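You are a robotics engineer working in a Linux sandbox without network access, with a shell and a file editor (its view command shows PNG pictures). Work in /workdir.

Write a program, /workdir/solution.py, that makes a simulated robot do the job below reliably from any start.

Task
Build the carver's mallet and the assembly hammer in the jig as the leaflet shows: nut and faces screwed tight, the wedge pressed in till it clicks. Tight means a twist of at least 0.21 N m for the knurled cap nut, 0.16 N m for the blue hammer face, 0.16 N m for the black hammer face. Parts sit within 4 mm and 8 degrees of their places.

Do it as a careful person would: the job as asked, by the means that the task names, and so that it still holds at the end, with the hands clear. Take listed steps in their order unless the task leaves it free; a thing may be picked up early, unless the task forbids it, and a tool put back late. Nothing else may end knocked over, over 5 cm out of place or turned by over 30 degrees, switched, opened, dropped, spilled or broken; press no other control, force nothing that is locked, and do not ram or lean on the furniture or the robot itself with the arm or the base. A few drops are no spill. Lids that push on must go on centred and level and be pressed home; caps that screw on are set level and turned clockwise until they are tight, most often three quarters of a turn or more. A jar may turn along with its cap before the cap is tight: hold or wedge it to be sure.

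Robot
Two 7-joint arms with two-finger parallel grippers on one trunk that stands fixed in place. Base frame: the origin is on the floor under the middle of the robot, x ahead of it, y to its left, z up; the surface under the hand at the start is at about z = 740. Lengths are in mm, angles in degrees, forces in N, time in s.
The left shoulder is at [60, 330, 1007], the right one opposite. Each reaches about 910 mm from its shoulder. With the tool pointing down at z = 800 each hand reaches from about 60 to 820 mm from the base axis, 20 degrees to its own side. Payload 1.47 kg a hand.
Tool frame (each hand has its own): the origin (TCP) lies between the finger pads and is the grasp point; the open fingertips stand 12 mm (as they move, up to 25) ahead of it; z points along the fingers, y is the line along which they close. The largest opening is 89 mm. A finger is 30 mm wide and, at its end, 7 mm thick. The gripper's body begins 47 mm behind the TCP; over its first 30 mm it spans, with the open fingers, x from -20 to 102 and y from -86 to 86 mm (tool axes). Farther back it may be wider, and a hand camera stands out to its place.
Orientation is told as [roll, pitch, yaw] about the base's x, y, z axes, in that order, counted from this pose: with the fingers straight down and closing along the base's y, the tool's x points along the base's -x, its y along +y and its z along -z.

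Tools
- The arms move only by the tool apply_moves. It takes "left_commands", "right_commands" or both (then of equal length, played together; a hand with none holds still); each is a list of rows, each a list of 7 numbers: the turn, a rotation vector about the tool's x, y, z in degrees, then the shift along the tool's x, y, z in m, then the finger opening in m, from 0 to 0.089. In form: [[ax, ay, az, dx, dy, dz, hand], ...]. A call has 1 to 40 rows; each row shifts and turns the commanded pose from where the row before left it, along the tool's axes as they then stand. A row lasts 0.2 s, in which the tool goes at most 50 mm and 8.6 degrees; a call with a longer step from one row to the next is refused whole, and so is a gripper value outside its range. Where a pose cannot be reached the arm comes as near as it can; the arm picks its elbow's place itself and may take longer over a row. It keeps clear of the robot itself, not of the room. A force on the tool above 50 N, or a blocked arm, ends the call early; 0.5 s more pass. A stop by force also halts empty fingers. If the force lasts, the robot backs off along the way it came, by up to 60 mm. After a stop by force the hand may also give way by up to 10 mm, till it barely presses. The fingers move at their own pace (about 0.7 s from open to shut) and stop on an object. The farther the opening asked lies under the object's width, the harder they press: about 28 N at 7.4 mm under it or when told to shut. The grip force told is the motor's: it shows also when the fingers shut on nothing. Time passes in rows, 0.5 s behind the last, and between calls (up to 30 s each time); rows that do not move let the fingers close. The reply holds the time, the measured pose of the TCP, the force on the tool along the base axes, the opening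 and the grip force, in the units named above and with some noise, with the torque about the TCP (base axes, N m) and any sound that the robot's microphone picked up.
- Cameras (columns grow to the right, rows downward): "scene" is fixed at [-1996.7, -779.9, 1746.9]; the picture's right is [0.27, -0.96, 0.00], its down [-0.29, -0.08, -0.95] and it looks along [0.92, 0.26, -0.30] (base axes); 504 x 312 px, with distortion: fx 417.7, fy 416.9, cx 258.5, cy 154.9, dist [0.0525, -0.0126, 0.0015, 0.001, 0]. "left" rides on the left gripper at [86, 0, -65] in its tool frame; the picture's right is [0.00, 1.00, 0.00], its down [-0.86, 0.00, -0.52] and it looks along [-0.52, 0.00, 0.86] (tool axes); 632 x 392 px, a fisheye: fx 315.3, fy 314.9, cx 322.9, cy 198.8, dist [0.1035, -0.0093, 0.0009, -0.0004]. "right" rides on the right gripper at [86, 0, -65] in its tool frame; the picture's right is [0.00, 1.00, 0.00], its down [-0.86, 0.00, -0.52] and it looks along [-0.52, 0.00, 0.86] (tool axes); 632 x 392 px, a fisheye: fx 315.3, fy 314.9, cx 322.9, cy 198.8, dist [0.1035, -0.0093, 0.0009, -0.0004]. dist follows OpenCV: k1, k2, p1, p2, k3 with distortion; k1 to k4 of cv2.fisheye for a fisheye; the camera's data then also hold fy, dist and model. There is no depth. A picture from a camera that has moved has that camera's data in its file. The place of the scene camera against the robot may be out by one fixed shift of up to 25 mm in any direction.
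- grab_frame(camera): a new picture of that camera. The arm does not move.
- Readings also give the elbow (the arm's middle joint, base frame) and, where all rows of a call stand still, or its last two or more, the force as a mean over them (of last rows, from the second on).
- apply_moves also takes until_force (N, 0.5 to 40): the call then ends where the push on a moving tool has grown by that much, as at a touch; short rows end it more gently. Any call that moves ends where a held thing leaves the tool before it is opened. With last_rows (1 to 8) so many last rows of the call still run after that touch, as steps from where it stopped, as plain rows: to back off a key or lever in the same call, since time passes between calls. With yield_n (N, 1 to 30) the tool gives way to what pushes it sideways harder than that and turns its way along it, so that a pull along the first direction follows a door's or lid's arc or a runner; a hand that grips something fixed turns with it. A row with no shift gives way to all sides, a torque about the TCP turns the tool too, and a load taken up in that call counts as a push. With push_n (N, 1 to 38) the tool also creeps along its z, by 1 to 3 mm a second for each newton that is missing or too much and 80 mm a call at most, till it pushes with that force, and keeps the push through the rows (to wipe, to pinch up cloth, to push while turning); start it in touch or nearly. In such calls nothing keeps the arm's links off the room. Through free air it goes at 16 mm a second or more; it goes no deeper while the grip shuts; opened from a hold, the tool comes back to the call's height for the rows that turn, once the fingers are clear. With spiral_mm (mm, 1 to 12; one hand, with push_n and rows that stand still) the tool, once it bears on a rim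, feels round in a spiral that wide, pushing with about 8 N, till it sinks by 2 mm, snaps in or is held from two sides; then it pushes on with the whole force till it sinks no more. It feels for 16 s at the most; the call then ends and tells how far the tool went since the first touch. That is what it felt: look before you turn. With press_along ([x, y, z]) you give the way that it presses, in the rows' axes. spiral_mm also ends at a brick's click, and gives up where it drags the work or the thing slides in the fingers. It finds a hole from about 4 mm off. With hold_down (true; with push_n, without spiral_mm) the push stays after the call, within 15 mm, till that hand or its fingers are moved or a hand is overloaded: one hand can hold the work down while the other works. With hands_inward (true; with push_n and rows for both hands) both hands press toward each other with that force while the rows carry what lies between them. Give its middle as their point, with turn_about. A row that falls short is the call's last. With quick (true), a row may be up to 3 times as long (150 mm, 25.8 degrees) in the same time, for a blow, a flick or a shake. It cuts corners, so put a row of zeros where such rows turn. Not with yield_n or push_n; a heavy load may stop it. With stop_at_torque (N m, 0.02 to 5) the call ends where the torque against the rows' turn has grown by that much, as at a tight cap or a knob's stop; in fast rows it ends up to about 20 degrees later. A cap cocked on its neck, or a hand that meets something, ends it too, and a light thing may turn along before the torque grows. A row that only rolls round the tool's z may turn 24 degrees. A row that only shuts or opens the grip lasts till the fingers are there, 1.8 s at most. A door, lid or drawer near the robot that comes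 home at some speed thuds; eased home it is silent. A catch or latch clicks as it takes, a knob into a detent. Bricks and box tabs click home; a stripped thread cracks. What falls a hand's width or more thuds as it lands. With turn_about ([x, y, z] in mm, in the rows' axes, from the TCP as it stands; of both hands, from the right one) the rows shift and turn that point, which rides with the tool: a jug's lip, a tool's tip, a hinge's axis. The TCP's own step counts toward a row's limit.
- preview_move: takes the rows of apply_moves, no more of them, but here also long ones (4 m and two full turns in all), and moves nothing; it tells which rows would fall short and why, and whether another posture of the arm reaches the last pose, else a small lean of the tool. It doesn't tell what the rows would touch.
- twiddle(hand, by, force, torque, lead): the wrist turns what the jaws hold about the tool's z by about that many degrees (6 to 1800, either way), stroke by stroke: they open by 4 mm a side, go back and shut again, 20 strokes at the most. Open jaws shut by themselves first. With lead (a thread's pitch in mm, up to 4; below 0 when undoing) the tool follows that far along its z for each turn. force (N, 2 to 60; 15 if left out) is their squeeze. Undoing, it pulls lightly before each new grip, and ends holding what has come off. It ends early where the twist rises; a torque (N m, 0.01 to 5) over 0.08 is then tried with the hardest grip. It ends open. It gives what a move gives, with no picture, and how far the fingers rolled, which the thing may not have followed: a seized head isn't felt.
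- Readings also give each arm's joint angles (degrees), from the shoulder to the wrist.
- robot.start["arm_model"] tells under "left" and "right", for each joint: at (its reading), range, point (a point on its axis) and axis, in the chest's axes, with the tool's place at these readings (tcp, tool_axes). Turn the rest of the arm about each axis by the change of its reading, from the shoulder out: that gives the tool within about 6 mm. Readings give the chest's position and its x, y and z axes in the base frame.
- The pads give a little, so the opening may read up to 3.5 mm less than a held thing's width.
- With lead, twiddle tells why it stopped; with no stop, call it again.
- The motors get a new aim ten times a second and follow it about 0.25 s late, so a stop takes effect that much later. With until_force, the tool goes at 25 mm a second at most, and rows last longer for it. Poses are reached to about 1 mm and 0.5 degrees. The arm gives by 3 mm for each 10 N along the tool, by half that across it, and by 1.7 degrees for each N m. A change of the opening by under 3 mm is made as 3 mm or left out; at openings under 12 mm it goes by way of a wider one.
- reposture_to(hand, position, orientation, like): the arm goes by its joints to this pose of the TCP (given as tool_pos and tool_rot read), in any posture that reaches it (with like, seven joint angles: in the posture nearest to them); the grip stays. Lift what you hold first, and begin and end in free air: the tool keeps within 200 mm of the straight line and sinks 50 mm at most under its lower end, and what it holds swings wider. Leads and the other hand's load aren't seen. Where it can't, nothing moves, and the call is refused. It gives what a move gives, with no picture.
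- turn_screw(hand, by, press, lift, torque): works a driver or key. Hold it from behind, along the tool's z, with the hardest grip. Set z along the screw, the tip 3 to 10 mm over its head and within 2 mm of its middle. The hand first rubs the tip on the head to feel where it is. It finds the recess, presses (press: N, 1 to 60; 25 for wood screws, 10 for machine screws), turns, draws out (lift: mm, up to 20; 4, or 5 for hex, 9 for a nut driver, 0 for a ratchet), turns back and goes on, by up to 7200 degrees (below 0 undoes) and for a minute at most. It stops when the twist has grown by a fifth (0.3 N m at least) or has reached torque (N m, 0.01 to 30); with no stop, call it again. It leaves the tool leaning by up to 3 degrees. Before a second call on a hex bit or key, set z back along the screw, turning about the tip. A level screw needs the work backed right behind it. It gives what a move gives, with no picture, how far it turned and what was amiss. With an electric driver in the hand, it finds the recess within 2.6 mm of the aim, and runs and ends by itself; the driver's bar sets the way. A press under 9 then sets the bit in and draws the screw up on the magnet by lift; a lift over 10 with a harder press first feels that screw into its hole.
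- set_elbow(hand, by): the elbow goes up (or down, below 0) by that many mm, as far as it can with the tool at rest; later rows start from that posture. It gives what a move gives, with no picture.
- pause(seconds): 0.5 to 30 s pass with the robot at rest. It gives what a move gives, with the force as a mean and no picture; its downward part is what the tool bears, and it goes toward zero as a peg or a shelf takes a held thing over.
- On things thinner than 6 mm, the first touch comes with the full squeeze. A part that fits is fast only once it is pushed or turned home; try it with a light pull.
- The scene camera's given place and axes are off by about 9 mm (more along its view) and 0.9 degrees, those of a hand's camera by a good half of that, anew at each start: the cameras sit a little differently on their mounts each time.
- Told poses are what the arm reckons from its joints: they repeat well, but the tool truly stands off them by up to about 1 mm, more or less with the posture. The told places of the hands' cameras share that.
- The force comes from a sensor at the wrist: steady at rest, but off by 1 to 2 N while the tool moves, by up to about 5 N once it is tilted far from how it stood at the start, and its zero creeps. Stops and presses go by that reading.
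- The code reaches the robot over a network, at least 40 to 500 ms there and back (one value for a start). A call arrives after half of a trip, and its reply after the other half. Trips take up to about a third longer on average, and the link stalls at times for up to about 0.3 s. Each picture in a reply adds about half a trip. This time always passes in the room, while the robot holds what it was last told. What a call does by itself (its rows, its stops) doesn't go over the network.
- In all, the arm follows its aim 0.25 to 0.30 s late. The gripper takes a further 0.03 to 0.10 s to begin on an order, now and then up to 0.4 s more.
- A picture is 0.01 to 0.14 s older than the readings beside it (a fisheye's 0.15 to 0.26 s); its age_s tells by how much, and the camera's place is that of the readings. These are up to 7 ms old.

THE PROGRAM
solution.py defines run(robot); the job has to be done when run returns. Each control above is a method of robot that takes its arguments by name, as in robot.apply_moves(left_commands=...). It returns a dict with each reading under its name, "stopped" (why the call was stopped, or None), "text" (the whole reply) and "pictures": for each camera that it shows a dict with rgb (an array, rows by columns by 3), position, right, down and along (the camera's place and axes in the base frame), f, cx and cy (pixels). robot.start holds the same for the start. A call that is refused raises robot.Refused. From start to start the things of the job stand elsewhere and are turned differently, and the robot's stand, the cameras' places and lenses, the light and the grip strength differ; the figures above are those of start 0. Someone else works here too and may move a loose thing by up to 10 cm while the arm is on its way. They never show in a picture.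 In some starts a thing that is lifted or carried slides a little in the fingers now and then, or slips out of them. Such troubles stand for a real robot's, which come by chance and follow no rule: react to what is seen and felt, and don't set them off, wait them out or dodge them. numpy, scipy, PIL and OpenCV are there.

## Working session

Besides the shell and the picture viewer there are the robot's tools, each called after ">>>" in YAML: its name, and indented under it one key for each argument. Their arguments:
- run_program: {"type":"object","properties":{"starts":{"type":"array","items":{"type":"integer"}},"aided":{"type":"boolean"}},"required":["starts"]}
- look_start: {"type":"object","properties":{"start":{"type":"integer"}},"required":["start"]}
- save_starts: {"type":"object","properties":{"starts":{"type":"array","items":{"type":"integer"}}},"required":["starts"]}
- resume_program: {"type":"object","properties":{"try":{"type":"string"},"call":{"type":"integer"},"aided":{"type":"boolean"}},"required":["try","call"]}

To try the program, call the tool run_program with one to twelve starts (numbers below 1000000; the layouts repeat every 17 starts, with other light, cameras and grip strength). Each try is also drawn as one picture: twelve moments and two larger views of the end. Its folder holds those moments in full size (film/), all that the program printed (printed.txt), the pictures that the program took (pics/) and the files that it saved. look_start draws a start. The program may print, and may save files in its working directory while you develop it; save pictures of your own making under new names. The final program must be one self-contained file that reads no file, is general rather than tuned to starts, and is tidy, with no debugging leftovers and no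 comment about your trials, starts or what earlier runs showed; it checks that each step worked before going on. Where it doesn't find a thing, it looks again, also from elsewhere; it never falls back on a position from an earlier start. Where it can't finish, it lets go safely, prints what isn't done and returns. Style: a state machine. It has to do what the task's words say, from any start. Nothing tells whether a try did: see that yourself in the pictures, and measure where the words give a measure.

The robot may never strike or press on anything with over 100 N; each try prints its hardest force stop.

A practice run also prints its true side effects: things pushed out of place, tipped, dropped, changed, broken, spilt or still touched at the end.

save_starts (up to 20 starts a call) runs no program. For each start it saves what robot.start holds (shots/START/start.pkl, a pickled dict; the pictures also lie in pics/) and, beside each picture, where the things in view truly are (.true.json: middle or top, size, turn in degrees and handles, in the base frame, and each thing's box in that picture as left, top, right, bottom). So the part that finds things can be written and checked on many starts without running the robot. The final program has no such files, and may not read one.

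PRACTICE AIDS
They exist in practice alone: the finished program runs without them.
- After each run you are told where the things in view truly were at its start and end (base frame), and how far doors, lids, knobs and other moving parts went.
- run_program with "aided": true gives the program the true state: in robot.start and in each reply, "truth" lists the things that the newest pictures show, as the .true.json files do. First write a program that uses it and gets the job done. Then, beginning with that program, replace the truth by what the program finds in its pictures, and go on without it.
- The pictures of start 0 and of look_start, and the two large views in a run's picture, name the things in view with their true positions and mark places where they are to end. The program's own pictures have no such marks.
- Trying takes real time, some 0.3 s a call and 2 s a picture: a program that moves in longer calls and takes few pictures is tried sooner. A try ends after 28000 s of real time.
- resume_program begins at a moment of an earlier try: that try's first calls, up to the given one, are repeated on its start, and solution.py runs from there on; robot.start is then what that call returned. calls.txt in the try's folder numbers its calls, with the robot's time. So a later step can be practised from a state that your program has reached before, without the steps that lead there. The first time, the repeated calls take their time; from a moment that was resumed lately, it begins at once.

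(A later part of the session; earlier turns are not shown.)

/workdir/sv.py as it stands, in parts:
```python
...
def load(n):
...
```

>>> run_program:
  starts: [101,102,103,104,105,106,107,108,109,110,111,112]

```text
start 101: the program ran to its end; ended at 1413 s after 711 calls; force stops 0; side effects: none; picture: runs/029_start101/film.png
truly, at the start (base frame, mm): round mallet handle middle [444.0, 178.0, 770.0], turned -80.0 degrees; brass cone middle [528.0, 346.0, 747.0], turned 35.0 degrees; brown head ring middle [502.0, 448.0, 746.0], turned -46.0 degrees; cream head ring middle [595.0, 261.0, 749.0], turned -96.0 degrees; red head ring middle [386.0, 372.0, 745.0], turned 11.0 degrees; yellow head ring middle [308.0, 387.0, 749.0], turned 93.0 degrees; black head ring middle [358.0, 478.0, 745.0], turned 152.0 degrees; orange head ring middle [378.0, 265.0, 748.0], turned -97.0 degrees; brass disc middle [335.0, 3.0, 744.0], turned -98.0 degrees; oval hammer handle middle [455.0, -194.0, 767.0], turned -88.0 degrees; oval steel collar middle [362.0, -83.0, 746.0], turned -38.0 degrees; banded hammer head middle [484.0, -307.0, 762.0], turned 31.0 degrees; knurled cap nut middle [640.0, 184.0, 750.0], turned -178.0 degrees; red wedge middle [651.0, -400.0, 747.0], turned 121.0 degrees; blue hammer face middle [485.0, -426.0, 752.0], turned 89.0 degrees; black hammer face middle [583.0, -317.0, 752.0], turned -115.0 degrees
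truly, at the end (base frame, mm): round mallet handle middle [570.0, 71.0, 869.0], turned 134.0 degrees; brass cone middle [569.0, 71.0, 877.0], turned -124.0 degrees; brown head ring middle [570.0, 71.0, 890.0], turned 141.0 degrees; cream head ring middle [570.0, 70.0, 905.0], turned -133.0 degrees; red head ring middle [570.0, 70.0, 919.0], turned -162.0 degrees; yellow head ring middle [570.0, 70.0, 933.0], turned 130.0 degrees; black head ring middle [570.0, 70.0, 947.0], turned 159.0 degrees; orange head ring middle [570.0, 70.0, 960.0], turned -61.0 degrees; brass disc middle [570.0, 70.0, 972.0], turned -136.0 degrees; oval hammer handle middle [475.0, -70.0, 870.0], turned -89.0 degrees; banded hammer head middle [475.0, -70.0, 966.0], turned 167.0 degrees; knurled cap nut middle [570.0, 71.0, 986.0], turned -134.0 degrees; red wedge middle [475.0, -70.0, 986.0], turned 91.0 degrees; blue hammer face middle [475.0, -127.0, 966.0], turned -180.0 degrees; black hammer face middle [475.0, -14.0, 966.0], turned -180.0 degrees; slotted block middle [370.0, -300.0, 752.0], turned -90.0 degrees
Setback: the cream ring is not where it was.
Both tools are built.

start 102: the program ran to its end; ended at 2981 s after 1461 calls; force stops 0; side effects: none; picture: runs/029_start102/film.png
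truly, at the start (base frame, mm): round mallet handle middle [575.0, 132.0, 770.0], turned -84.0 degrees; brass cone middle [655.0, 282.0, 747.0], turned -17.0 degrees; brown head ring middle [472.0, 303.0, 746.0], turned 63.0 degrees; cream head ring middle [747.0, 55.0, 749.0], turned -97.0 degrees; red head ring middle [555.0, 351.0, 745.0], turned -122.0 degrees; yellow head ring middle [818.0, -15.0, 749.0], turned -93.0 degrees; black head ring middle [560.0, 265.0, 745.0], turned -100.0 degrees; orange head ring middle [455.0, -34.0, 748.0], turned -78.0 degrees; brass disc middle [422.0, 165.0, 744.0], turned -103.0 degrees; oval hammer handle middle [607.0, -241.0, 767.0], turned -93.0 degrees; oval steel collar middle [459.0, -139.0, 746.0], turned -64.0 degrees; banded hammer head middle [590.0, -366.0, 762.0], turned 3.0 degrees; knurled cap nut middle [439.0, -232.0, 750.0], turned -155.0 degrees; red wedge middle [679.0, -449.0, 747.0], turned -144.0 degrees; blue hammer face middle [805.0, -273.0, 752.0], turned -109.0 degrees; black hammer face middle [673.0, -357.0, 752.0], turned -87.0 degrees
truly, at the end (base frame, mm): round mallet handle middle [670.0, 21.0, 869.0], turned 154.0 degrees; brass cone middle [670.0, 21.0, 877.0], turned -50.0 degrees; brown head ring middle [670.0, 20.0, 890.0], turned 91.0 degrees; cream head ring middle [670.0, 21.0, 905.0], turned 96.0 degrees; oval hammer handle middle [600.0, -283.0, 755.0], turned -23.0 degrees; oval steel collar middle [573.0, -346.0, 754.0], turned 160.0 degrees; banded hammer head middle [785.0, 54.0, 765.0], turned -170.0 degrees; red wedge middle [679.0, -449.0, 747.0], turned -144.0 degrees; blue hammer face middle [805.0, -273.0, 752.0], turned -109.0 degrees; black hammer face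 middle [676.0, -358.0, 752.0], turned -88.0 degrees; slotted block middle [488.0, -369.0, 752.0], turned -91.0 degrees
Setback: the cap nut is not in the fingers.
Setback: the hammer head does not go in.
Setback: the fingers met something on the way to the hammer head.
Setback: the fingers met something on the way to the hammer head.
Setback: the fingers met something on the way to the hammer head.
Setback: the fingers met something on the way to the hammer head.
Setback: the fingers met something on the way to the hammer head.
Setback: the hammer head is not seen in its place.
Setback: the fingers met something on the way to the hammer head.
Setback: the fingers met something on the way to the hammer head.
Setback: the fingers met something on the way to the hammer head.
Setback: the fingers met something on the way to the hammer head.
Setback: the fingers met something on the way to the hammer head.
Setback: the fingers met something on the way to the hammer head.
Setback: the hammer head is not seen in its place.
Setback: the fingers met something on the way to the hammer head.
Setback: the hammer head is not seen in its place.
Setback: the hammer head is not seen in its place.
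Not done: the hammer head is not in its place; the wedge is not in its place; the black face is not screwed tight; the blue face is not screwed tight.

start 103: the program ran to its end; ended at 1056 s after 616 calls; force stops 0; side effects: none; picture: runs/029_start103/film.png
truly, at the start (base frame, mm): round mallet handle middle [488.0, 25.0, 770.0], turned -94.0 degrees; brass cone middle [356.0, 304.0, 747.0], turned -122.0 degrees; brown head ring middle [353.0, 229.0, 746.0], turned 8.0 degrees; cream head ring middle [671.0, 96.0, 749.0], turned 150.0 degrees; red head ring middle [317.0, -2.0, 745.0], turned -108.0 degrees; yellow head ring middle [715.0, -85.0, 749.0], turned -133.0 degrees; black head ring middle [475.0, 227.0, 745.0], turned -149.0 degrees; orange head ring middle [423.0, 124.0, 748.0], turned -62.0 degrees; brass disc middle [533.0, 105.0, 744.0], turned -72.0 degrees; oval hammer handle middle [526.0, -362.0, 767.0], turned -90.0 degrees; oval steel collar middle [354.0, -302.0, 746.0], turned 69.0 degrees; banded hammer head middle [466.0, -465.0, 762.0], turned 26.0 degrees; knurled cap nut middle [345.0, 149.0, 750.0], turned 120.0 degrees; red wedge middle [373.0, -129.0, 747.0], turned -11.0 degrees; blue hammer face middle [557.0, -598.0, 752.0], turned -174.0 degrees; black hammer face middle [623.0, -443.0, 752.0], turned -62.0 degrees
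truly, at the end (base frame, mm): round mallet handle middle [570.0, -80.0, 869.0], turned 139.0 degrees; brass cone middle [569.0, -80.0, 877.0], turned 131.0 degrees; brown head ring middle [569.0, -79.0, 890.0], turned 66.0 degrees; cream head ring middle [570.0, -80.0, 905.0], turned 118.0 degrees; red head ring middle [570.0, -80.0, 919.0], turned -155.0 degrees; yellow head ring middle [570.0, -80.0, 933.0], turned -135.0 degrees; black head ring middle [570.0, -80.0, 947.0], turned -136.0 degrees; orange head ring middle [570.0, -80.0, 960.0], turned -35.0 degrees; brass disc middle [569.0, -80.0, 972.0], turned -74.0 degrees; oval hammer handle middle [475.0, -220.0, 870.0], turned 92.0 degrees; banded hammer head middle [475.0, -220.0, 966.0], turned 8.0 degrees; knurled cap nut middle [570.0, -80.0, 986.0], turned 162.0 degrees; red wedge middle [475.0, -220.0, 986.0], turned 89.0 degrees; blue hammer face middle [475.0, -277.0, 966.0], turned 180.0 degrees; black hammer face middle [475.0, -164.0, 966.0], turned 0.0 degrees; slotted block middle [370.0, -450.0, 752.0], turned -90.0 degrees
Both tools are built.

start 104: the program ran to its end; ended at 1360 s after 679 calls; force stops 0; side effects: none; picture: runs/029_start104/film.png
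truly, at the start (base frame, mm): round mallet handle middle [589.0, 70.0, 770.0], turned -91.0 degrees; brass cone middle [426.0, 125.0, 747.0], turned -73.0 degrees; brown head ring middle [648.0, 256.0, 746.0], turned 54.0 degrees; cream head ring middle [643.0, 147.0, 749.0], turned 114.0 degrees; red head ring middle [435.0, 244.0, 745.0], turned 136.0 degrees; yellow head ring middle [823.0, -40.0, 749.0], turned -145.0 degrees; black head ring middle [473.0, 340.0, 745.0], turned -93.0 degrees; orange head ring middle [543.0, 249.0, 748.0], turned -167.0 degrees; brass disc middle [429.0, -30.0, 744.0], turned 125.0 degrees; oval hammer handle middle [516.0, -275.0, 767.0], turned -86.0 degrees; oval steel collar middle [424.0, -179.0, 746.0], turned 129.0 degrees; banded hammer head middle [563.0, -422.0, 762.0], turned 42.0 degrees; knurled cap nut middle [794.0, -118.0, 750.0], turned -165.0 degrees; red wedge middle [672.0, -518.0, 747.0], turned -109.0 degrees; blue hammer face middle [869.0, -235.0, 752.0], turned -49.0 degrees; black hammer face middle [676.0, -291.0, 752.0], turned -94.0 degrees
truly, at the end (base frame, mm): round mallet handle middle [670.0, -29.0, 869.0], turned -80.0 degrees; brown head ring middle [670.0, -29.0, 890.0], turned 12.0 degrees; cream head ring middle [670.0, -29.0, 905.0], turned 102.0 degrees; red head ring middle [670.0, -29.0, 919.0], turned 50.0 degrees; yellow head ring middle [670.0, -29.0, 933.0], turned -155.0 degrees; black head ring middle [670.0, -29.0, 947.0], turned 165.0 degrees; orange head ring middle [670.0, -29.0, 960.0], turned -164.0 degrees; brass disc middle [670.0, -29.0, 972.0], turned 159.0 degrees; oval hammer handle middle [575.0, -170.0, 870.0], turned -88.0 degrees; oval steel collar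 middle [575.0, -170.0, 938.0], turned 90.0 degrees; banded hammer head middle [575.0, -170.0, 966.0], turned 21.0 degrees; knurled cap nut middle [670.0, -29.0, 986.0], turned -154.0 degrees; red wedge middle [575.0, -170.0, 986.0], turned 90.0 degrees; blue hammer face middle [575.0, -226.0, 966.0], turned 0.0 degrees; black hammer face middle [574.0, -113.0, 966.0], turned -180.0 degrees; slotted block middle [470.0, -400.0, 752.0], turned -90.0 degrees
Both tools are built.

start 105: the program ran to its end; ended at 1196 s after 696 calls; force stops 0; side effects: none; picture: runs/029_start105/film.png
truly, at the start (base frame, mm): round mallet handle middle [528.0, 186.0, 770.0], turned -85.0 degrees; brass cone middle [463.0, 471.0, 747.0], turned -102.0 degrees; brown head ring middle [636.0, 318.0, 746.0], turned -3.0 degrees; cream head ring middle [740.0, 354.0, 749.0], turned 68.0 degrees; red head ring middle [686.0, 490.0, 745.0], turned -147.0 degrees; yellow head ring middle [551.0, 376.0, 749.0], turned -16.0 degrees; black head ring middle [711.0, 186.0, 745.0], turned -80.0 degrees; orange head ring middle [477.0, 289.0, 748.0], turned -73.0 degrees; brass disc middle [402.0, 86.0, 744.0], turned -17.0 degrees; oval hammer handle middle [625.0, -182.0, 767.0], turned -103.0 degrees; oval steel collar middle [471.0, 72.0, 746.0], turned -121.0 degrees; banded hammer head middle [565.0, -338.0, 762.0], turned 21.0 degrees; knurled cap nut middle [438.0, -72.0, 750.0], turned -59.0 degrees; red wedge middle [462.0, -206.0, 747.0], turned -14.0 degrees; blue hammer face middle [815.0, -129.0, 752.0], turned 21.0 degrees; black hammer face middle [793.0, -212.0, 752.0], turned -121.0 degrees
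truly, at the end (base frame, mm): round mallet handle middle [670.0, 70.0, 869.0], turned 157.0 degrees; brown head ring middle [670.0, 70.0, 890.0], turned -17.0 degrees; cream head ring middle [671.0, 71.0, 905.0], turned 38.0 degrees; red head ring middle [670.0, 70.0, 919.0], turned 168.0 degrees; yellow head ring middle [671.0, 70.0, 933.0], turned -15.0 degrees; black head ring middle [671.0, 70.0, 947.0], turned -94.0 degrees; orange head ring middle [671.0, 70.0, 960.0], turned -42.0 degrees; brass disc middle [670.0, 71.0, 972.0], turned -61.0 degrees; oval hammer handle middle [575.0, -70.0, 870.0], turned -90.0 degrees; oval steel collar middle [575.0, -69.0, 938.0], turned -91.0 degrees; banded hammer head middle [575.0, -70.0, 966.0], turned 83.0 degrees; knurled cap nut middle [670.0, 70.0, 986.0], turned -4.0 degrees; red wedge middle [575.0, -70.0, 986.0], turned 92.0 degrees; blue hammer face middle [575.0, -126.0, 966.0], turned 180.0 degrees; black hammer face middle [575.0, -13.0, 966.0], turned 0.0 degrees; slotted block middle [470.0, -300.0, 752.0], turned -90.0 degrees
Both tools are built.

start 106: the program ran to its end; ended at 1062 s after 620 calls; force stops 0; side effects: none; picture: runs/029_start106/film.png
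truly, at the start (base frame, mm): round mallet handle middle [523.0, 180.0, 770.0], turned -91.0 degrees; brass cone middle [463.0, 363.0, 747.0], turned -113.0 degrees; brown head ring middle [362.0, 159.0, 746.0], turned 15.0 degrees; cream head ring middle [559.0, 506.0, 749.0], turned -112.0 degrees; red head ring middle [688.0, 197.0, 745.0], turned 68.0 degrees; yellow head ring middle [574.0, 289.0, 749.0], turned 59.0 degrees; black head ring middle [736.0, -8.0, 745.0], turned -11.0 degrees; orange head ring middle [347.0, 281.0, 748.0], turned -4.0 degrees; brass disc middle [372.0, 11.0, 744.0], turned -16.0 degrees; oval hammer handle middle [552.0, -185.0, 767.0], turned -81.0 degrees; oval steel collar middle [388.0, -87.0, 746.0], turned -135.0 degrees; banded hammer head middle [521.0, -367.0, 762.0], turned 12.0 degrees; knurled cap nut middle [421.0, 75.0, 750.0], turned 94.0 degrees; red wedge middle [717.0, -117.0, 747.0], turned 115.0 degrees; blue hammer face middle [424.0, -398.0, 752.0], turned -132.0 degrees; black hammer face middle [743.0, -282.0, 752.0], turned -128.0 degrees
truly, at the end (base frame, mm): round mallet handle middle [620.0, 70.0, 869.0], turned 153.0 degrees; brass cone middle [620.0, 70.0, 877.0], turned 93.0 degrees; brown head ring middle [620.0, 70.0, 890.0], turned -49.0 degrees; cream head ring middle [620.0, 71.0, 905.0], turned -145.0 degrees; red head ring middle [620.0, 70.0, 919.0], turned 50.0 degrees; yellow head ring middle [620.0, 70.0, 933.0], turned 41.0 degrees; black head ring middle [620.0, 71.0, 947.0], turned 45.0 degrees; orange head ring middle [620.0, 70.0, 960.0], turned 53.0 degrees; brass disc middle [620.0, 71.0, 972.0], turned -49.0 degrees; oval hammer handle middle [525.0, -70.0, 870.0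], turned -89.0 degrees; oval steel collar middle [525.0, -70.0, 938.0], turned 89.0 degrees; banded hammer head middle [525.0, -70.0, 966.0], turned 172.0 degrees; knurled cap nut middle [620.0, 70.0, 986.0], turned 168.0 degrees; red wedge middle [525.0, -70.0, 986.0], turned 91.0 degrees; blue hammer face middle [525.0, -126.0, 966.0], turned 0.0 degrees; black hammer face middle [524.0, -14.0, 966.0], turned -180.0 degrees
Both tools are built.

start 107: the program ran to its end; ended at 1560 s after 715 calls; force stops 0; side effects: none; picture: runs/029_start107/film.png
truly, at the start (base frame, mm): round mallet handle middle [481.0, 111.0, 770.0], turned -80.0 degrees; brass cone middle [396.0, 439.0, 747.0], turned 175.0 degrees; brown head ring middle [578.0, 393.0, 746.0], turned -138.0 degrees; cream head ring middle [680.0, 359.0, 749.0], turned -54.0 degrees; red head ring middle [353.0, 305.0, 745.0], turned -33.0 degrees; yellow head ring middle [505.0, 216.0, 749.0], turned -103.0 degrees; black head ring middle [526.0, 312.0, 745.0], turned -3.0 degrees; orange head ring middle [443.0, 350.0, 748.0], turned 8.0 degrees; brass disc middle [658.0, 125.0, 744.0], turned 78.0 degrees; oval hammer handle middle [648.0, -236.0, 767.0], turned -91.0 degrees; oval steel collar middle [793.0, -58.0, 746.0], turned -50.0 degrees; banded hammer head middle [504.0, -374.0, 762.0], turned 42.0 degrees; knurled cap nut middle [368.0, 227.0, 750.0], turned -74.0 degrees; red wedge middle [619.0, -403.0, 747.0], turned 145.0 degrees; blue hammer face middle [697.0, -411.0, 752.0], turned 127.0 degrees; black hammer face middle [585.0, -322.0, 752.0], turned -91.0 degrees
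truly, at the end (base frame, mm): round mallet handle middle [620.0, 21.0, 869.0], turned 153.0 degrees; brass cone middle [620.0, 21.0, 877.0], turned -174.0 degrees; brown head ring middle [620.0, 21.0, 890.0], turned 159.0 degrees; cream head ring middle [620.0, 21.0, 905.0], turned -87.0 degrees; red head ring middle [620.0, 21.0, 919.0], turned -142.0 degrees; yellow head ring middle [620.0, 21.0, 933.0], turned -166.0 degrees; black head ring middle [620.0, 21.0, 947.0], turned 8.0 degrees; orange head ring middle [620.0, 21.0, 960.0], turned 34.0 degrees; brass disc middle [620.0, 22.0, 972.0], turned 75.0 degrees; oval hammer handle middle [525.0, -120.0, 870.0], turned -91.0 degrees; oval steel collar middle [525.0, -120.0, 938.0], turned -90.0 degrees; banded hammer head middle [525.0, -121.0, 966.0], turned 15.0 degrees; knurled cap nut middle [620.0, 21.0, 986.0], turned -8.0 degrees; red wedge middle [525.0, -120.0, 986.0], turned 88.0 degrees; blue hammer face middle [525.0, -177.0, 966.0], turned -179.0 degrees; black hammer face middle [524.0, -64.0, 966.0], turned -179.0 degrees
Both tools are built.

start 108: the program ran to its end; ended at 1450 s after 848 calls; force stops 0; side effects: none; picture: runs/029_start108/film.png
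truly, at the start (base frame, mm): round mallet handle middle [527.0, 227.0, 770.0], turned -88.0 degrees; brass cone middle [546.0, 299.0, 747.0], turned -17.0 degrees; brown head ring middle [583.0, 418.0, 746.0], turned 160.0 degrees; cream head ring middle [428.0, 408.0, 749.0], turned 2.0 degrees; red head ring middle [427.0, 320.0, 745.0], turned 176.0 degrees; yellow head ring middle [711.0, 87.0, 749.0], turned -3.0 degrees; black head ring middle [741.0, 185.0, 745.0], turned -27.0 degrees; orange head ring middle [672.0, 440.0, 748.0], turned -168.0 degrees; brass disc middle [365.0, 128.0, 744.0], turned -8.0 degrees; oval hammer handle middle [585.0, -148.0, 767.0], turned -93.0 degrees; oval steel collar middle [406.0, -83.0, 746.0], turned 33.0 degrees; banded hammer head middle [531.0, -280.0, 762.0], turned 43.0 degrees; knurled cap nut middle [417.0, 50.0, 750.0], turned -44.0 degrees; red wedge middle [430.0, -151.0, 747.0], turned -97.0 degrees; blue hammer face middle [604.0, -413.0, 752.0], turned 86.0 degrees; black hammer face middle [650.0, -267.0, 752.0], turned -114.0 degrees
truly, at the end (base frame, mm): round mallet handle middle [620.0, 120.0, 869.0], turned 155.0 degrees; brass cone middle [620.0, 120.0, 877.0], turned -64.0 degrees; brown head ring middle [620.0, 120.0, 890.0], turned 38.0 degrees; cream head ring middle [620.0, 120.0, 905.0], turned -104.0 degrees; red head ring middle [620.0, 120.0, 919.0], turned -140.0 degrees; yellow head ring middle [620.0, 121.0, 933.0], turned 86.0 degrees; black head ring middle [620.0, 120.0, 947.0], turned -27.0 degrees; orange head ring middle [620.0, 120.0, 960.0], turned 172.0 degrees; brass disc middle [620.0, 120.0, 972.0], turned -43.0 degrees; oval hammer handle middle [525.0, -20.0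, 870.0], turned -88.0 degrees; banded hammer head middle [525.0, -20.0, 966.0], turned 43.0 degrees; knurled cap nut middle [620.0, 120.0, 986.0], turned 68.0 degrees; red wedge middle [525.0, -20.0, 986.0], turned 93.0 degrees; blue hammer face middle [525.0, -76.0, 966.0], turned -180.0 degrees; black hammer face middle [525.0, 36.0, 966.0], turned -180.0 degrees
Setback: the orange ring is not in the fingers.
Setback: the left arm was stopped on its way: stopped in row 9 (left hand): the held thing left the tool; the commanded pose is now the measured one.
Setback: the left arm was stopped on its way: stopped in row 9 (left hand): the held thing left the tool; the commanded pose is now the measured one.
Setback: the hammer head is not where it was.
Both tools are built.

start 109: the program ran to its end; ended at 1290 s after 747 calls; force stops 0; side effects: none; picture: runs/029_start109/film.png
truly, at the start (base frame, mm): round mallet handle middle [384.0, 129.0, 770.0], turned -87.0 degrees; brass cone middle [332.0, 268.0, 747.0], turned 164.0 degrees; brown head ring middle [364.0, 453.0, 746.0], turned 4.0 degrees; cream head ring middle [672.0, 32.0, 749.0], turned -109.0 degrees; red head ring middle [256.0, 263.0, 745.0], turned -110.0 degrees; yellow head ring middle [620.0, 118.0, 749.0], turned 158.0 degrees; black head ring middle [457.0, 239.0, 745.0], turned -74.0 degrees; orange head ring middle [535.0, 356.0, 748.0], turned -15.0 degrees; brass disc middle [321.0, 46.0, 744.0], turned 77.0 degrees; oval hammer handle middle [433.0, -214.0, 767.0], turned -92.0 degrees; oval steel collar middle [277.0, -276.0, 746.0], turned 22.0 degrees; banded hammer head middle [437.0, -359.0, 762.0], turned 30.0 degrees; knurled cap nut middle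 [314.0, -40.0, 750.0], turned -115.0 degrees; red wedge middle [358.0, -290.0, 747.0], turned 59.0 degrees; blue hammer face middle [532.0, -470.0, 752.0], turned 96.0 degrees; black hammer face middle [564.0, -280.0, 752.0], turned -90.0 degrees
truly, at the end (base frame, mm): round mallet handle middle [520.0, 20.0, 869.0], turned 110.0 degrees; brass cone middle [520.0, 20.0, 877.0], turned -32.0 degrees; brown head ring middle [520.0, 20.0, 890.0], turned 138.0 degrees; cream head ring middle [520.0, 19.0, 905.0], turned 144.0 degrees; red head ring middle [521.0, 20.0, 919.0], turned -172.0 degrees; yellow head ring middle [521.0, 20.0, 933.0], turned 142.0 degrees; black head ring middle [520.0, 20.0, 947.0], turned -107.0 degrees; orange head ring middle [521.0, 20.0, 960.0], turned -31.0 degrees; brass disc middle [521.0, 20.0, 972.0], turned 16.0 degrees; oval hammer handle middle [425.0, -120.0, 870.0], turned 92.0 degrees; oval steel collar middle [425.0, -119.0, 938.0], turned 89.0 degrees; banded hammer head middle [425.0, -120.0, 966.0], turned 29.0 degrees; knurled cap nut middle [520.0, 20.0, 986.0], turned -31.0 degrees; red wedge middle [425.0, -120.0, 986.0], turned -90.0 degrees; blue hammer face middle [425.0, -176.0, 966.0], turned -180.0 degrees; black hammer face middle [424.0, -64.0, 966.0], turned -180.0 degrees
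Setback: the black ring is not where it was.
Setback: the black face is not where it was.
Both tools are built.

start 110: the program ran to its end; ended at 1300 s after 674 calls; force stops 0; side effects: none; picture: runs/029_start110/film.png
truly, at the start (base frame, mm): round mallet handle middle [552.0, 78.0, 770.0], turned -98.0 degrees; brass cone middle [502.0, 421.0, 747.0], turned -69.0 degrees; brown head ring middle [751.0, 320.0, 746.0], turned 20.0 degrees; cream head ring middle [773.0, 1.0, 749.0], turned -85.0 degrees; red head ring middle [471.0, 193.0, 745.0], turned -109.0 degrees; yellow head ring middle [776.0, -142.0, 749.0], turned -66.0 degrees; black head ring middle [595.0, 239.0, 745.0], turned -131.0 degrees; orange head ring middle [747.0, 133.0, 748.0], turned -19.0 degrees; brass disc middle [463.0, -16.0, 744.0], turned -29.0 degrees; oval hammer handle middle [540.0, -274.0, 767.0], turned -102.0 degrees; oval steel collar middle [447.0, -186.0, 746.0], turned 148.0 degrees; banded hammer head middle [554.0, -403.0, 762.0], turned 24.0 degrees; knurled cap nut middle [468.0, -95.0, 750.0], turned 98.0 degrees; red wedge middle [653.0, -572.0, 747.0], turned 121.0 degrees; blue hammer face middle [686.0, -474.0, 752.0], turned 83.0 degrees; black hammer face middle [706.0, -391.0, 752.0], turned -102.0 degrees
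truly, at the end (base frame, mm): round mallet handle middle [670.0, -30.0, 869.0], turned -82.0 degrees; brown head ring middle [670.0, -29.0, 890.0], turned -23.0 degrees; cream head ring middle [670.0, -29.0, 905.0], turned 113.0 degrees; red head ring middle [670.0, -30.0, 919.0], turned -94.0 degrees; yellow head ring middle [670.0, -30.0, 933.0], turned -79.0 degrees; black head ring middle [670.0, -30.0, 947.0], turned -144.0 degrees; orange head ring middle [670.0, -30.0, 960.0], turned -47.0 degrees; brass disc middle [670.0, -30.0, 972.0], turned -12.0 degrees; oval hammer handle middle [575.0, -170.0, 870.0], turned -89.0 degrees; oval steel collar middle [576.0, -169.0, 938.0], turned -91.0 degrees; banded hammer head middle [575.0, -170.0, 966.0], turned 173.0 degrees; knurled cap nut middle [670.0, -30.0, 986.0], turned 138.0 degrees; red wedge middle [575.0, -170.0, 986.0], turned 90.0 degrees; blue hammer face middle [575.0, -226.0, 966.0], turned 180.0 degrees; black hammer face middle [575.0, -113.0, 966.0], turned 0.0 degrees; slotted block middle [470.0, -400.0, 752.0], turned -90.0 degrees
Setback: the black face is not where it was.
Both tools are built.

start 111: the program ran to its end; ended at 1443 s after 715 calls; force stops 0; side effects: none; picture: runs/029_start111/film.png
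truly, at the start (base frame, mm): round mallet handle middle [473.0, 140.0, 770.0], turned -87.0 degrees; brass cone middle [346.0, 17.0, 747.0], turned -146.0 degrees; brown head ring middle [320.0, 266.0, 746.0], turned -117.0 degrees; cream head ring middle [643.0, 172.0, 749.0], turned 128.0 degrees; red head ring middle [468.0, 374.0, 745.0], turned -149.0 degrees; yellow head ring middle [555.0, 216.0, 749.0], turned -90.0 degrees; black head ring middle [569.0, 301.0, 745.0], turned -32.0 degrees; orange head ring middle [453.0, 233.0, 748.0], turned 34.0 degrees; brass disc middle [311.0, 118.0, 744.0], turned -172.0 degrees; oval hammer handle middle [431.0, -225.0, 767.0], turned -80.0 degrees; oval steel collar middle [669.0, -132.0, 746.0], turned -102.0 degrees; banded hammer head middle [458.0, -370.0, 762.0], turned 23.0 degrees; knurled cap nut middle [348.0, -85.0, 750.0], turned 108.0 degrees; red wedge middle [472.0, -489.0, 747.0], turned -134.0 degrees; blue hammer face middle [721.0, -373.0, 752.0], turned -153.0 degrees; black hammer face middle [664.0, -269.0, 752.0], turned -93.0 degrees
truly, at the end (base frame, mm): round mallet handle middle [570.0, 21.0, 869.0], turned 134.0 degrees; brass cone middle [570.0, 20.0, 877.0], turned -168.0 degrees; brown head ring middle [570.0, 21.0, 890.0], turned -140.0 degrees; cream head ring middle [570.0, 21.0, 905.0], turned 105.0 degrees; red head ring middle [570.0, 21.0, 919.0], turned -141.0 degrees; yellow head ring middle [570.0, 21.0, 933.0], turned -67.0 degrees; black head ring middle [570.0, 21.0, 947.0], turned -72.0 degrees; orange head ring middle [570.0, 21.0, 960.0], turned 71.0 degrees; brass disc middle [570.0, 20.0, 972.0], turned 121.0 degrees; oval hammer handle middle [475.0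, -119.0, 870.0], turned 92.0 degrees; banded hammer head middle [475.0, -120.0, 966.0], turned -175.0 degrees; knurled cap nut middle [570.0, 21.0, 986.0], turned -173.0 degrees; red wedge middle [475.0, -119.0, 986.0], turned 97.0 degrees; blue hammer face middle [475.0, -176.0, 966.0], turned -180.0 degrees; black hammer face middle [475.0, -63.0, 966.0], turned -180.0 degrees; slotted block middle [370.0, -350.0, 752.0], turned -90.0 degrees
Setback: the black ring is not where it was.
Setback: the cap nut is not in the fingers.
Both tools are built.

start 112: the program ran to its end; ended at 1188 s after 591 calls; force stops 0; side effects: none; picture: runs/029_start112/film.png
truly, at the start (base frame, mm): round mallet handle middle [525.0, 167.0, 770.0], turned -80.0 degrees; brass cone middle [403.0, 439.0, 747.0], turned 102.0 degrees; brown head ring middle [477.0, 478.0, 746.0], turned 128.0 degrees; cream head ring middle [505.0, 355.0, 749.0], turned 106.0 degrees; red head ring middle [393.0, 297.0, 745.0], turned -151.0 degrees; yellow head ring middle [667.0, 279.0, 749.0], turned -159.0 degrees; black head ring middle [668.0, 410.0, 745.0], turned -150.0 degrees; orange head ring middle [505.0, 258.0, 748.0], turned 169.0 degrees; brass disc middle [358.0, 213.0, 744.0], turned 105.0 degrees; oval hammer handle middle [495.0, -192.0, 767.0], turned -94.0 degrees; oval steel collar middle [740.0, -95.0, 746.0], turned -114.0 degrees; banded hammer head middle [506.0, -309.0, 762.0], turned 7.0 degrees; knurled cap nut middle [361.0, -113.0, 750.0], turned -29.0 degrees; red wedge middle [396.0, 68.0, 747.0], turned 65.0 degrees; blue hammer face middle [692.0, -306.0, 752.0], turned 47.0 degrees; black hammer face middle [590.0, -311.0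, 752.0], turned -101.0 degrees
truly, at the end (base frame, mm): round mallet handle middle [620.0, 71.0, 869.0], turned 153.0 degrees; brass cone middle [620.0, 71.0, 877.0], turned 53.0 degrees; brown head ring middle [620.0, 70.0, 890.0], turned 34.0 degrees; cream head ring middle [620.0, 70.0, 905.0], turned 27.0 degrees; red head ring middle [620.0, 71.0, 919.0], turned -109.0 degrees; yellow head ring middle [620.0, 70.0, 933.0], turned 154.0 degrees; black head ring middle [620.0, 71.0, 947.0], turned 177.0 degrees; orange head ring middle [620.0, 71.0, 960.0], turned -178.0 degrees; brass disc middle [621.0, 71.0, 972.0], turned 162.0 degrees; oval hammer handle middle [525.0, -70.0, 870.0], turned -88.0 degrees; banded hammer head middle [524.0, -71.0, 966.0], turned 45.0 degrees; knurled cap nut middle [620.0, 71.0, 986.0], turned 82.0 degrees; red wedge middle [525.0, -70.0, 986.0], turned 91.0 degrees; blue hammer face middle [524.0, -127.0, 966.0], turned 0.0 degrees; black hammer face middle [525.0, -14.0, 966.0], turned 0.0 degrees; slotted block middle [420.0, -300.0, 752.0], turned -90.0 degrees
Both tools are built.
```

```bash
cd /workdir; ls runs/029_start102/film; ls runs/029_start102/pics | wc -l; ls runs/029_start102/pics | head -4; cat runs/029_start102/pics/$(ls runs/029_start102/pics | grep json | sed -n 30p); python3 - <<'E'
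import json,glob
for f in sorted(glob.glob('/workdir/runs/029_start102/pics/*.json'))[55:85]:
    d=json.load(open(f));print(f[-14:],d.get('position'),d.get('time'))
E
```

```text
00_0s.png
01_75s.png
02_123s.png
03_276s.png
04_423s.png
05_725s.png
06_899s.png
07_1275s.png
08_1590s.png
09_2179s.png
10_2573s.png
11_2981s.png
440
000_left.json
000_left.png
000_right.json
000_right.png
{"position": [466.5, -343.7, 972.1], "right": [-0.8593, -0.5115, -0.0033], "down": [-0.5021, 0.8421, 0.1969], "along": [-0.0979, 0.1709, -0.9804], "f": 315.3, "cx": 322.9, "cy": 198.8, "fy": 314.9, "dist": [0.1035, -0.0093, 0.0009, -0.0004], "model": "fisheye", "age_s": 0.189}1186_left.json [422.3, -345.7, 971.8] None
1193_left.json [492.1, -302.1, 922.7] None
1203_left.json [427.0, -362.4, 1013.9] None
1209_left.json [498.3, -316.6, 1013.2] None
1212_left.json [485.9, -303.7, 972.9] None
1217_left.json [395.9, -225.9, 953.3] None
1220_left.json [467.0, -344.4, 971.6] None
1222_left.json [467.0, -344.4, 971.7] None
1227_left.json [422.1, -345.6, 972.4] None
/122_left.json [510.7, -29.8, 854.4] None
1237_left.json [453.5, -307.8, 934.4] None
1248_left.json [422.6, -363.4, 1013.4] None
1255_left.json [493.5, -317.0, 1013.9] None
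1258_left.json [485.7, -302.7, 972.0] None
1267_left.json [396.5, -226.4, 953.2] None
1270_left.json [466.7, -344.6, 971.6] None
1272_left.json [466.7, -344.6, 971.7] None
1277_left.json [421.9, -345.8, 971.7] None
293_right.json [433.7, -312.3, 934.6] None
301_right.json [481.2, -344.9, 1024.1] None
311_right.json [475.0, -271.2, 1024.1] None
314_right.json [426.9, -203.9, 957.5] None
325_right.json [407.9, -331.4, 980.6] None
342_right.json [479.0, -307.6, 982.3] None
349_right.json [551.8, -303.5, 957.4] None
353_right.json [440.9, -419.2, 957.6] None
/135_left.json [740.4, 63.2, 827.4] None
1367_left.json [492.2, -302.8, 923.2] None
1376_left.json [575.9, -167.1, 1147.9] None
1382_left.json [575.2, -145.8, 1124.1] None
```

View /workdir/runs/029_start102/film.png

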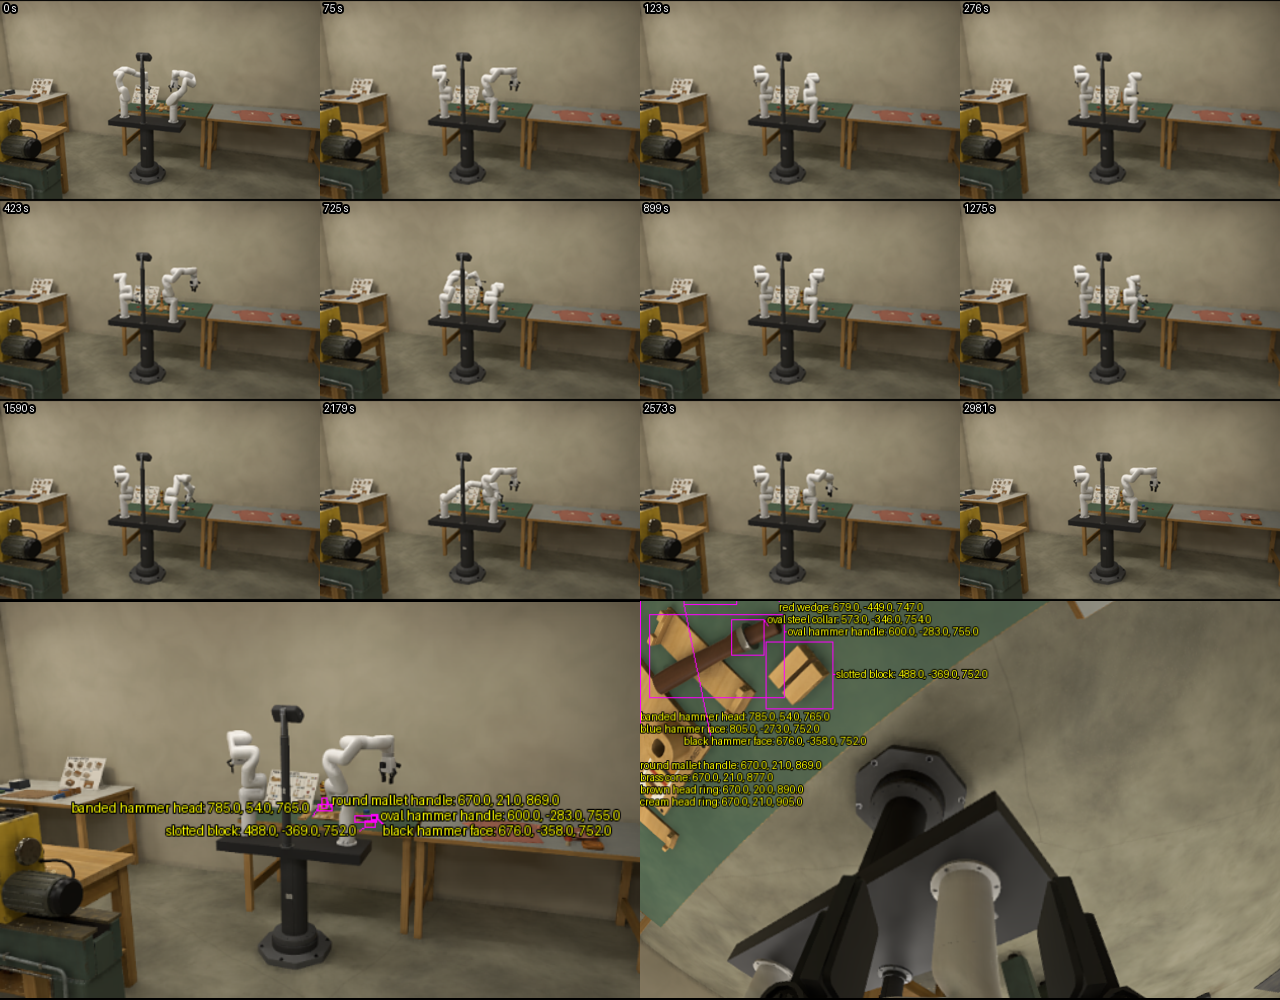

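```bash
cd /workdir; python3 - <<'E'
import json,glob,os
F=sorted(glob.glob('runs/029_start102/pics/*.json'),key=lambda f:int(os.path.basename(f).split('_')[0]))
for f in F:
    n=int(os.path.basename(f).split('_')[0])
    if 60<n<130 or 540<n<760:print(os.path.basename(f)[:-5],json.load(open(f))['position'],end='; ')
E
echo; sed -n 575,680p runs/029_start102/calls.txt | awk '{printf "%s %s %s; ", $1,$2,substr($4,1,3)}'
```

```text
063_right [513.5, -421.0, 1118.4]; 066_right [627.0, -420.6, 1143.6]; 072_right [627.2, -130.9, 1143.0]; 077_right [512.3, -129.9, 1118.8]; 081_right [523.2, -90.8, 967.3]; 093_right [536.4, 59.2, 953.8]; 102_right [651.6, -164.3, 954.2]; 114_left [648.4, 82.0, 855.1]; 122_left [510.7, -29.8, 854.4]; 541_right [462.0, -146.1, 931.5]; 548_right [575.4, -111.0, 1156.1]; 554_right [574.9, -151.5, 1107.1]; 558_right [607.2, -282.3, 888.9]; 565_right [574.6, -33.8, 1113.3]; 594_right [606.5, -281.7, 887.7]; 605_right [619.1, -403.9, 1024.4]; 608_right [621.5, -331.5, 1023.2]; 612_right [621.9, -257.9, 959.9]; 626_right [518.8, -358.2, 960.0]; 636_right [662.2, -367.4, 984.3]; 639_right [733.6, -372.9, 959.4]; 643_right [611.4, -474.7, 959.2]; 647_right [599.3, -416.0, 928.1]; 653_right [645.5, -403.1, 1024.8]; 656_right [648.5, -331.2, 1023.8]; 659_right [623.4, -258.9, 960.1]; 674_right [520.0, -358.6, 960.3]; 687_right [663.0, -367.8, 984.5]; 690_right [736.1, -372.2, 959.6]; 694_right [612.2, -475.0, 959.1]; 698_right [598.6, -416.1, 927.8]; 705_right [645.7, -403.6, 1023.5]; 709_right [647.6, -330.6, 1025.3]; 712_right [623.2, -259.2, 959.3]; 727_right [521.0, -358.2, 959.6]; 737_right [664.1, -367.2, 984.6]; 740_right [735.6, -372.9, 959.4]; 744_right [613.3, -474.4, 959.8]; 749_right [602.5, -374.6, 939.9]; 755_right [646.5, -397.9, 1025.2];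 759_right [648.7, -324.4, 1024.5]; 
575 1026.9 app; 576 1028.2 rep; 577 1029.4 app; 578 1030.8 rep; 579 1031.9 pau; 580 1032.1 gra; 581 1033.9 app; 582 1035.1 pau; 583 1035.3 gra; 584 1038.8 app; 585 1040.0 rep; 586 1041.2 pau; 587 1041.3 gra; 588 1072.7 app; 589 1073.8 app; 590 1074.0 gra; 591 1077.4 app; 592 1078.8 app; 593 1080.2 app; 594 1082.4 app; 595 1083.6 pau; 596 1083.8 gra; 597 1087.9 app; 598 1089.1 pau; 599 1089.3 gra; 600 1101.5 app; 601 1102.6 pau; 602 1102.8 gra; 603 1104.5 app; 604 1105.7 rep; 605 1107.0 app; 606 1108.1 rep; 607 1109.3 app; 608 1110.5 rep; 609 1111.6 app; 610 1112.9 rep; 611 1114.0 app; 612 1115.2 rep; 613 1116.7 app; 614 1117.9 rep; 615 1119.8 app; 616 1121.0 pau; 617 1121.2 gra; 618 1124.2 app; 619 1125.5 rep; 620 1126.6 app; 621 1128.0 rep; 622 1128.9 app; 623 1130.2 rep; 624 1131.1 app; 625 1132.3 rep; 626 1133.3 app; 627 1134.4 rep; 628 1135.6 pau; 629 1135.7 gra; 630 1137.5 app; 631 1138.7 pau; 632 1138.9 gra; 633 1142.8 app; 634 1144.0 rep; 635 1145.2 pau; 636 1145.4 gra; 637 1172.8 app; 638 1174.0 rep; 639 1175.1 app; 640 1175.3 gra; 641 1178.5 app; 642 1180.0 app; 643 1181.1 app; 644 1183.4 app; 645 1184.5 rep; 646 1185.7 pau; 647 1185.9 gra; 648 1190.1 app; 649 1191.2 pau; 650 1191.4 gra; 651 1204.0 app; 652 1205.2 pau; 653 1205.4 gra; 654 1206.8 app; 655 1207.9 rep; 656 1209.1 app; 657 1210.2 rep; 658 1211.4 app; 659 1212.6 rep; 660 1213.7 app; 661 1214.9 rep; 662 1216.8 app; 663 1218.0 rep; 664 1219.3 app; 665 1220.7 rep; 666 1222.9 app; 667 1224.0 pau; 668 1224.2 gra; 669 1228.0 app; 670 1229.3 rep; 671 1230.5 app; 672 1231.8 rep; 673 1233.0 app; 674 1234.3 rep; 675 1235.6 app; 676 1237.1 rep; 677 1238.3 pau; 678 1238.5 gra; 679 1240.2 app; 680 1241.4 pau; 
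```

```bash
cd /workdir; python3 - <<'E'
import cv2,numpy as np
P='runs/029_start102/pics/%s_right.png'
I=[cv2.imread(P%n) for n in (548,554,558,565,594,605)]
cv2.imwrite('v/a.png',np.vstack([np.hstack(I[:2]),np.hstack(I[2:4]),np.hstack(I[4:])]))
E
sed -n 528,574p runs/029_start102/calls.txt | awk '{printf "%s %s %s; ", $1,$2,substr($4,1,3)}'
```

```text
528 948.4 app; 529 949.8 app; 530 950.7 app; 531 952.0 app; 532 953.0 app; 533 954.3 app; 534 955.2 app; 535 956.6 app; 536 959.1 app; 537 963.2 app; 538 964.4 pau; 539 964.5 gra; 540 967.3 app; 541 968.4 app; 542 969.5 app; 543 970.7 app; 544 972.9 app; 545 973.8 app; 546 975.2 rep; 547 978.2 app; 548 979.3 rep; 549 980.5 pau; 550 980.7 gra; 551 985.7 app; 552 986.9 pau; 553 987.0 gra; 554 999.2 app; 555 1000.4 pau; 556 1000.6 gra; 557 1001.9 app; 558 1003.2 rep; 559 1004.5 app; 560 1005.8 rep; 561 1006.9 app; 562 1008.1 rep; 563 1009.2 app; 564 1010.4 rep; 565 1011.5 app; 566 1012.8 rep; 567 1015.5 app; 568 1016.7 rep; 569 1017.9 pau; 570 1018.0 gra; 571 1022.0 app; 572 1023.3 rep; 573 1024.4 app; 574 1025.7 rep; 
```

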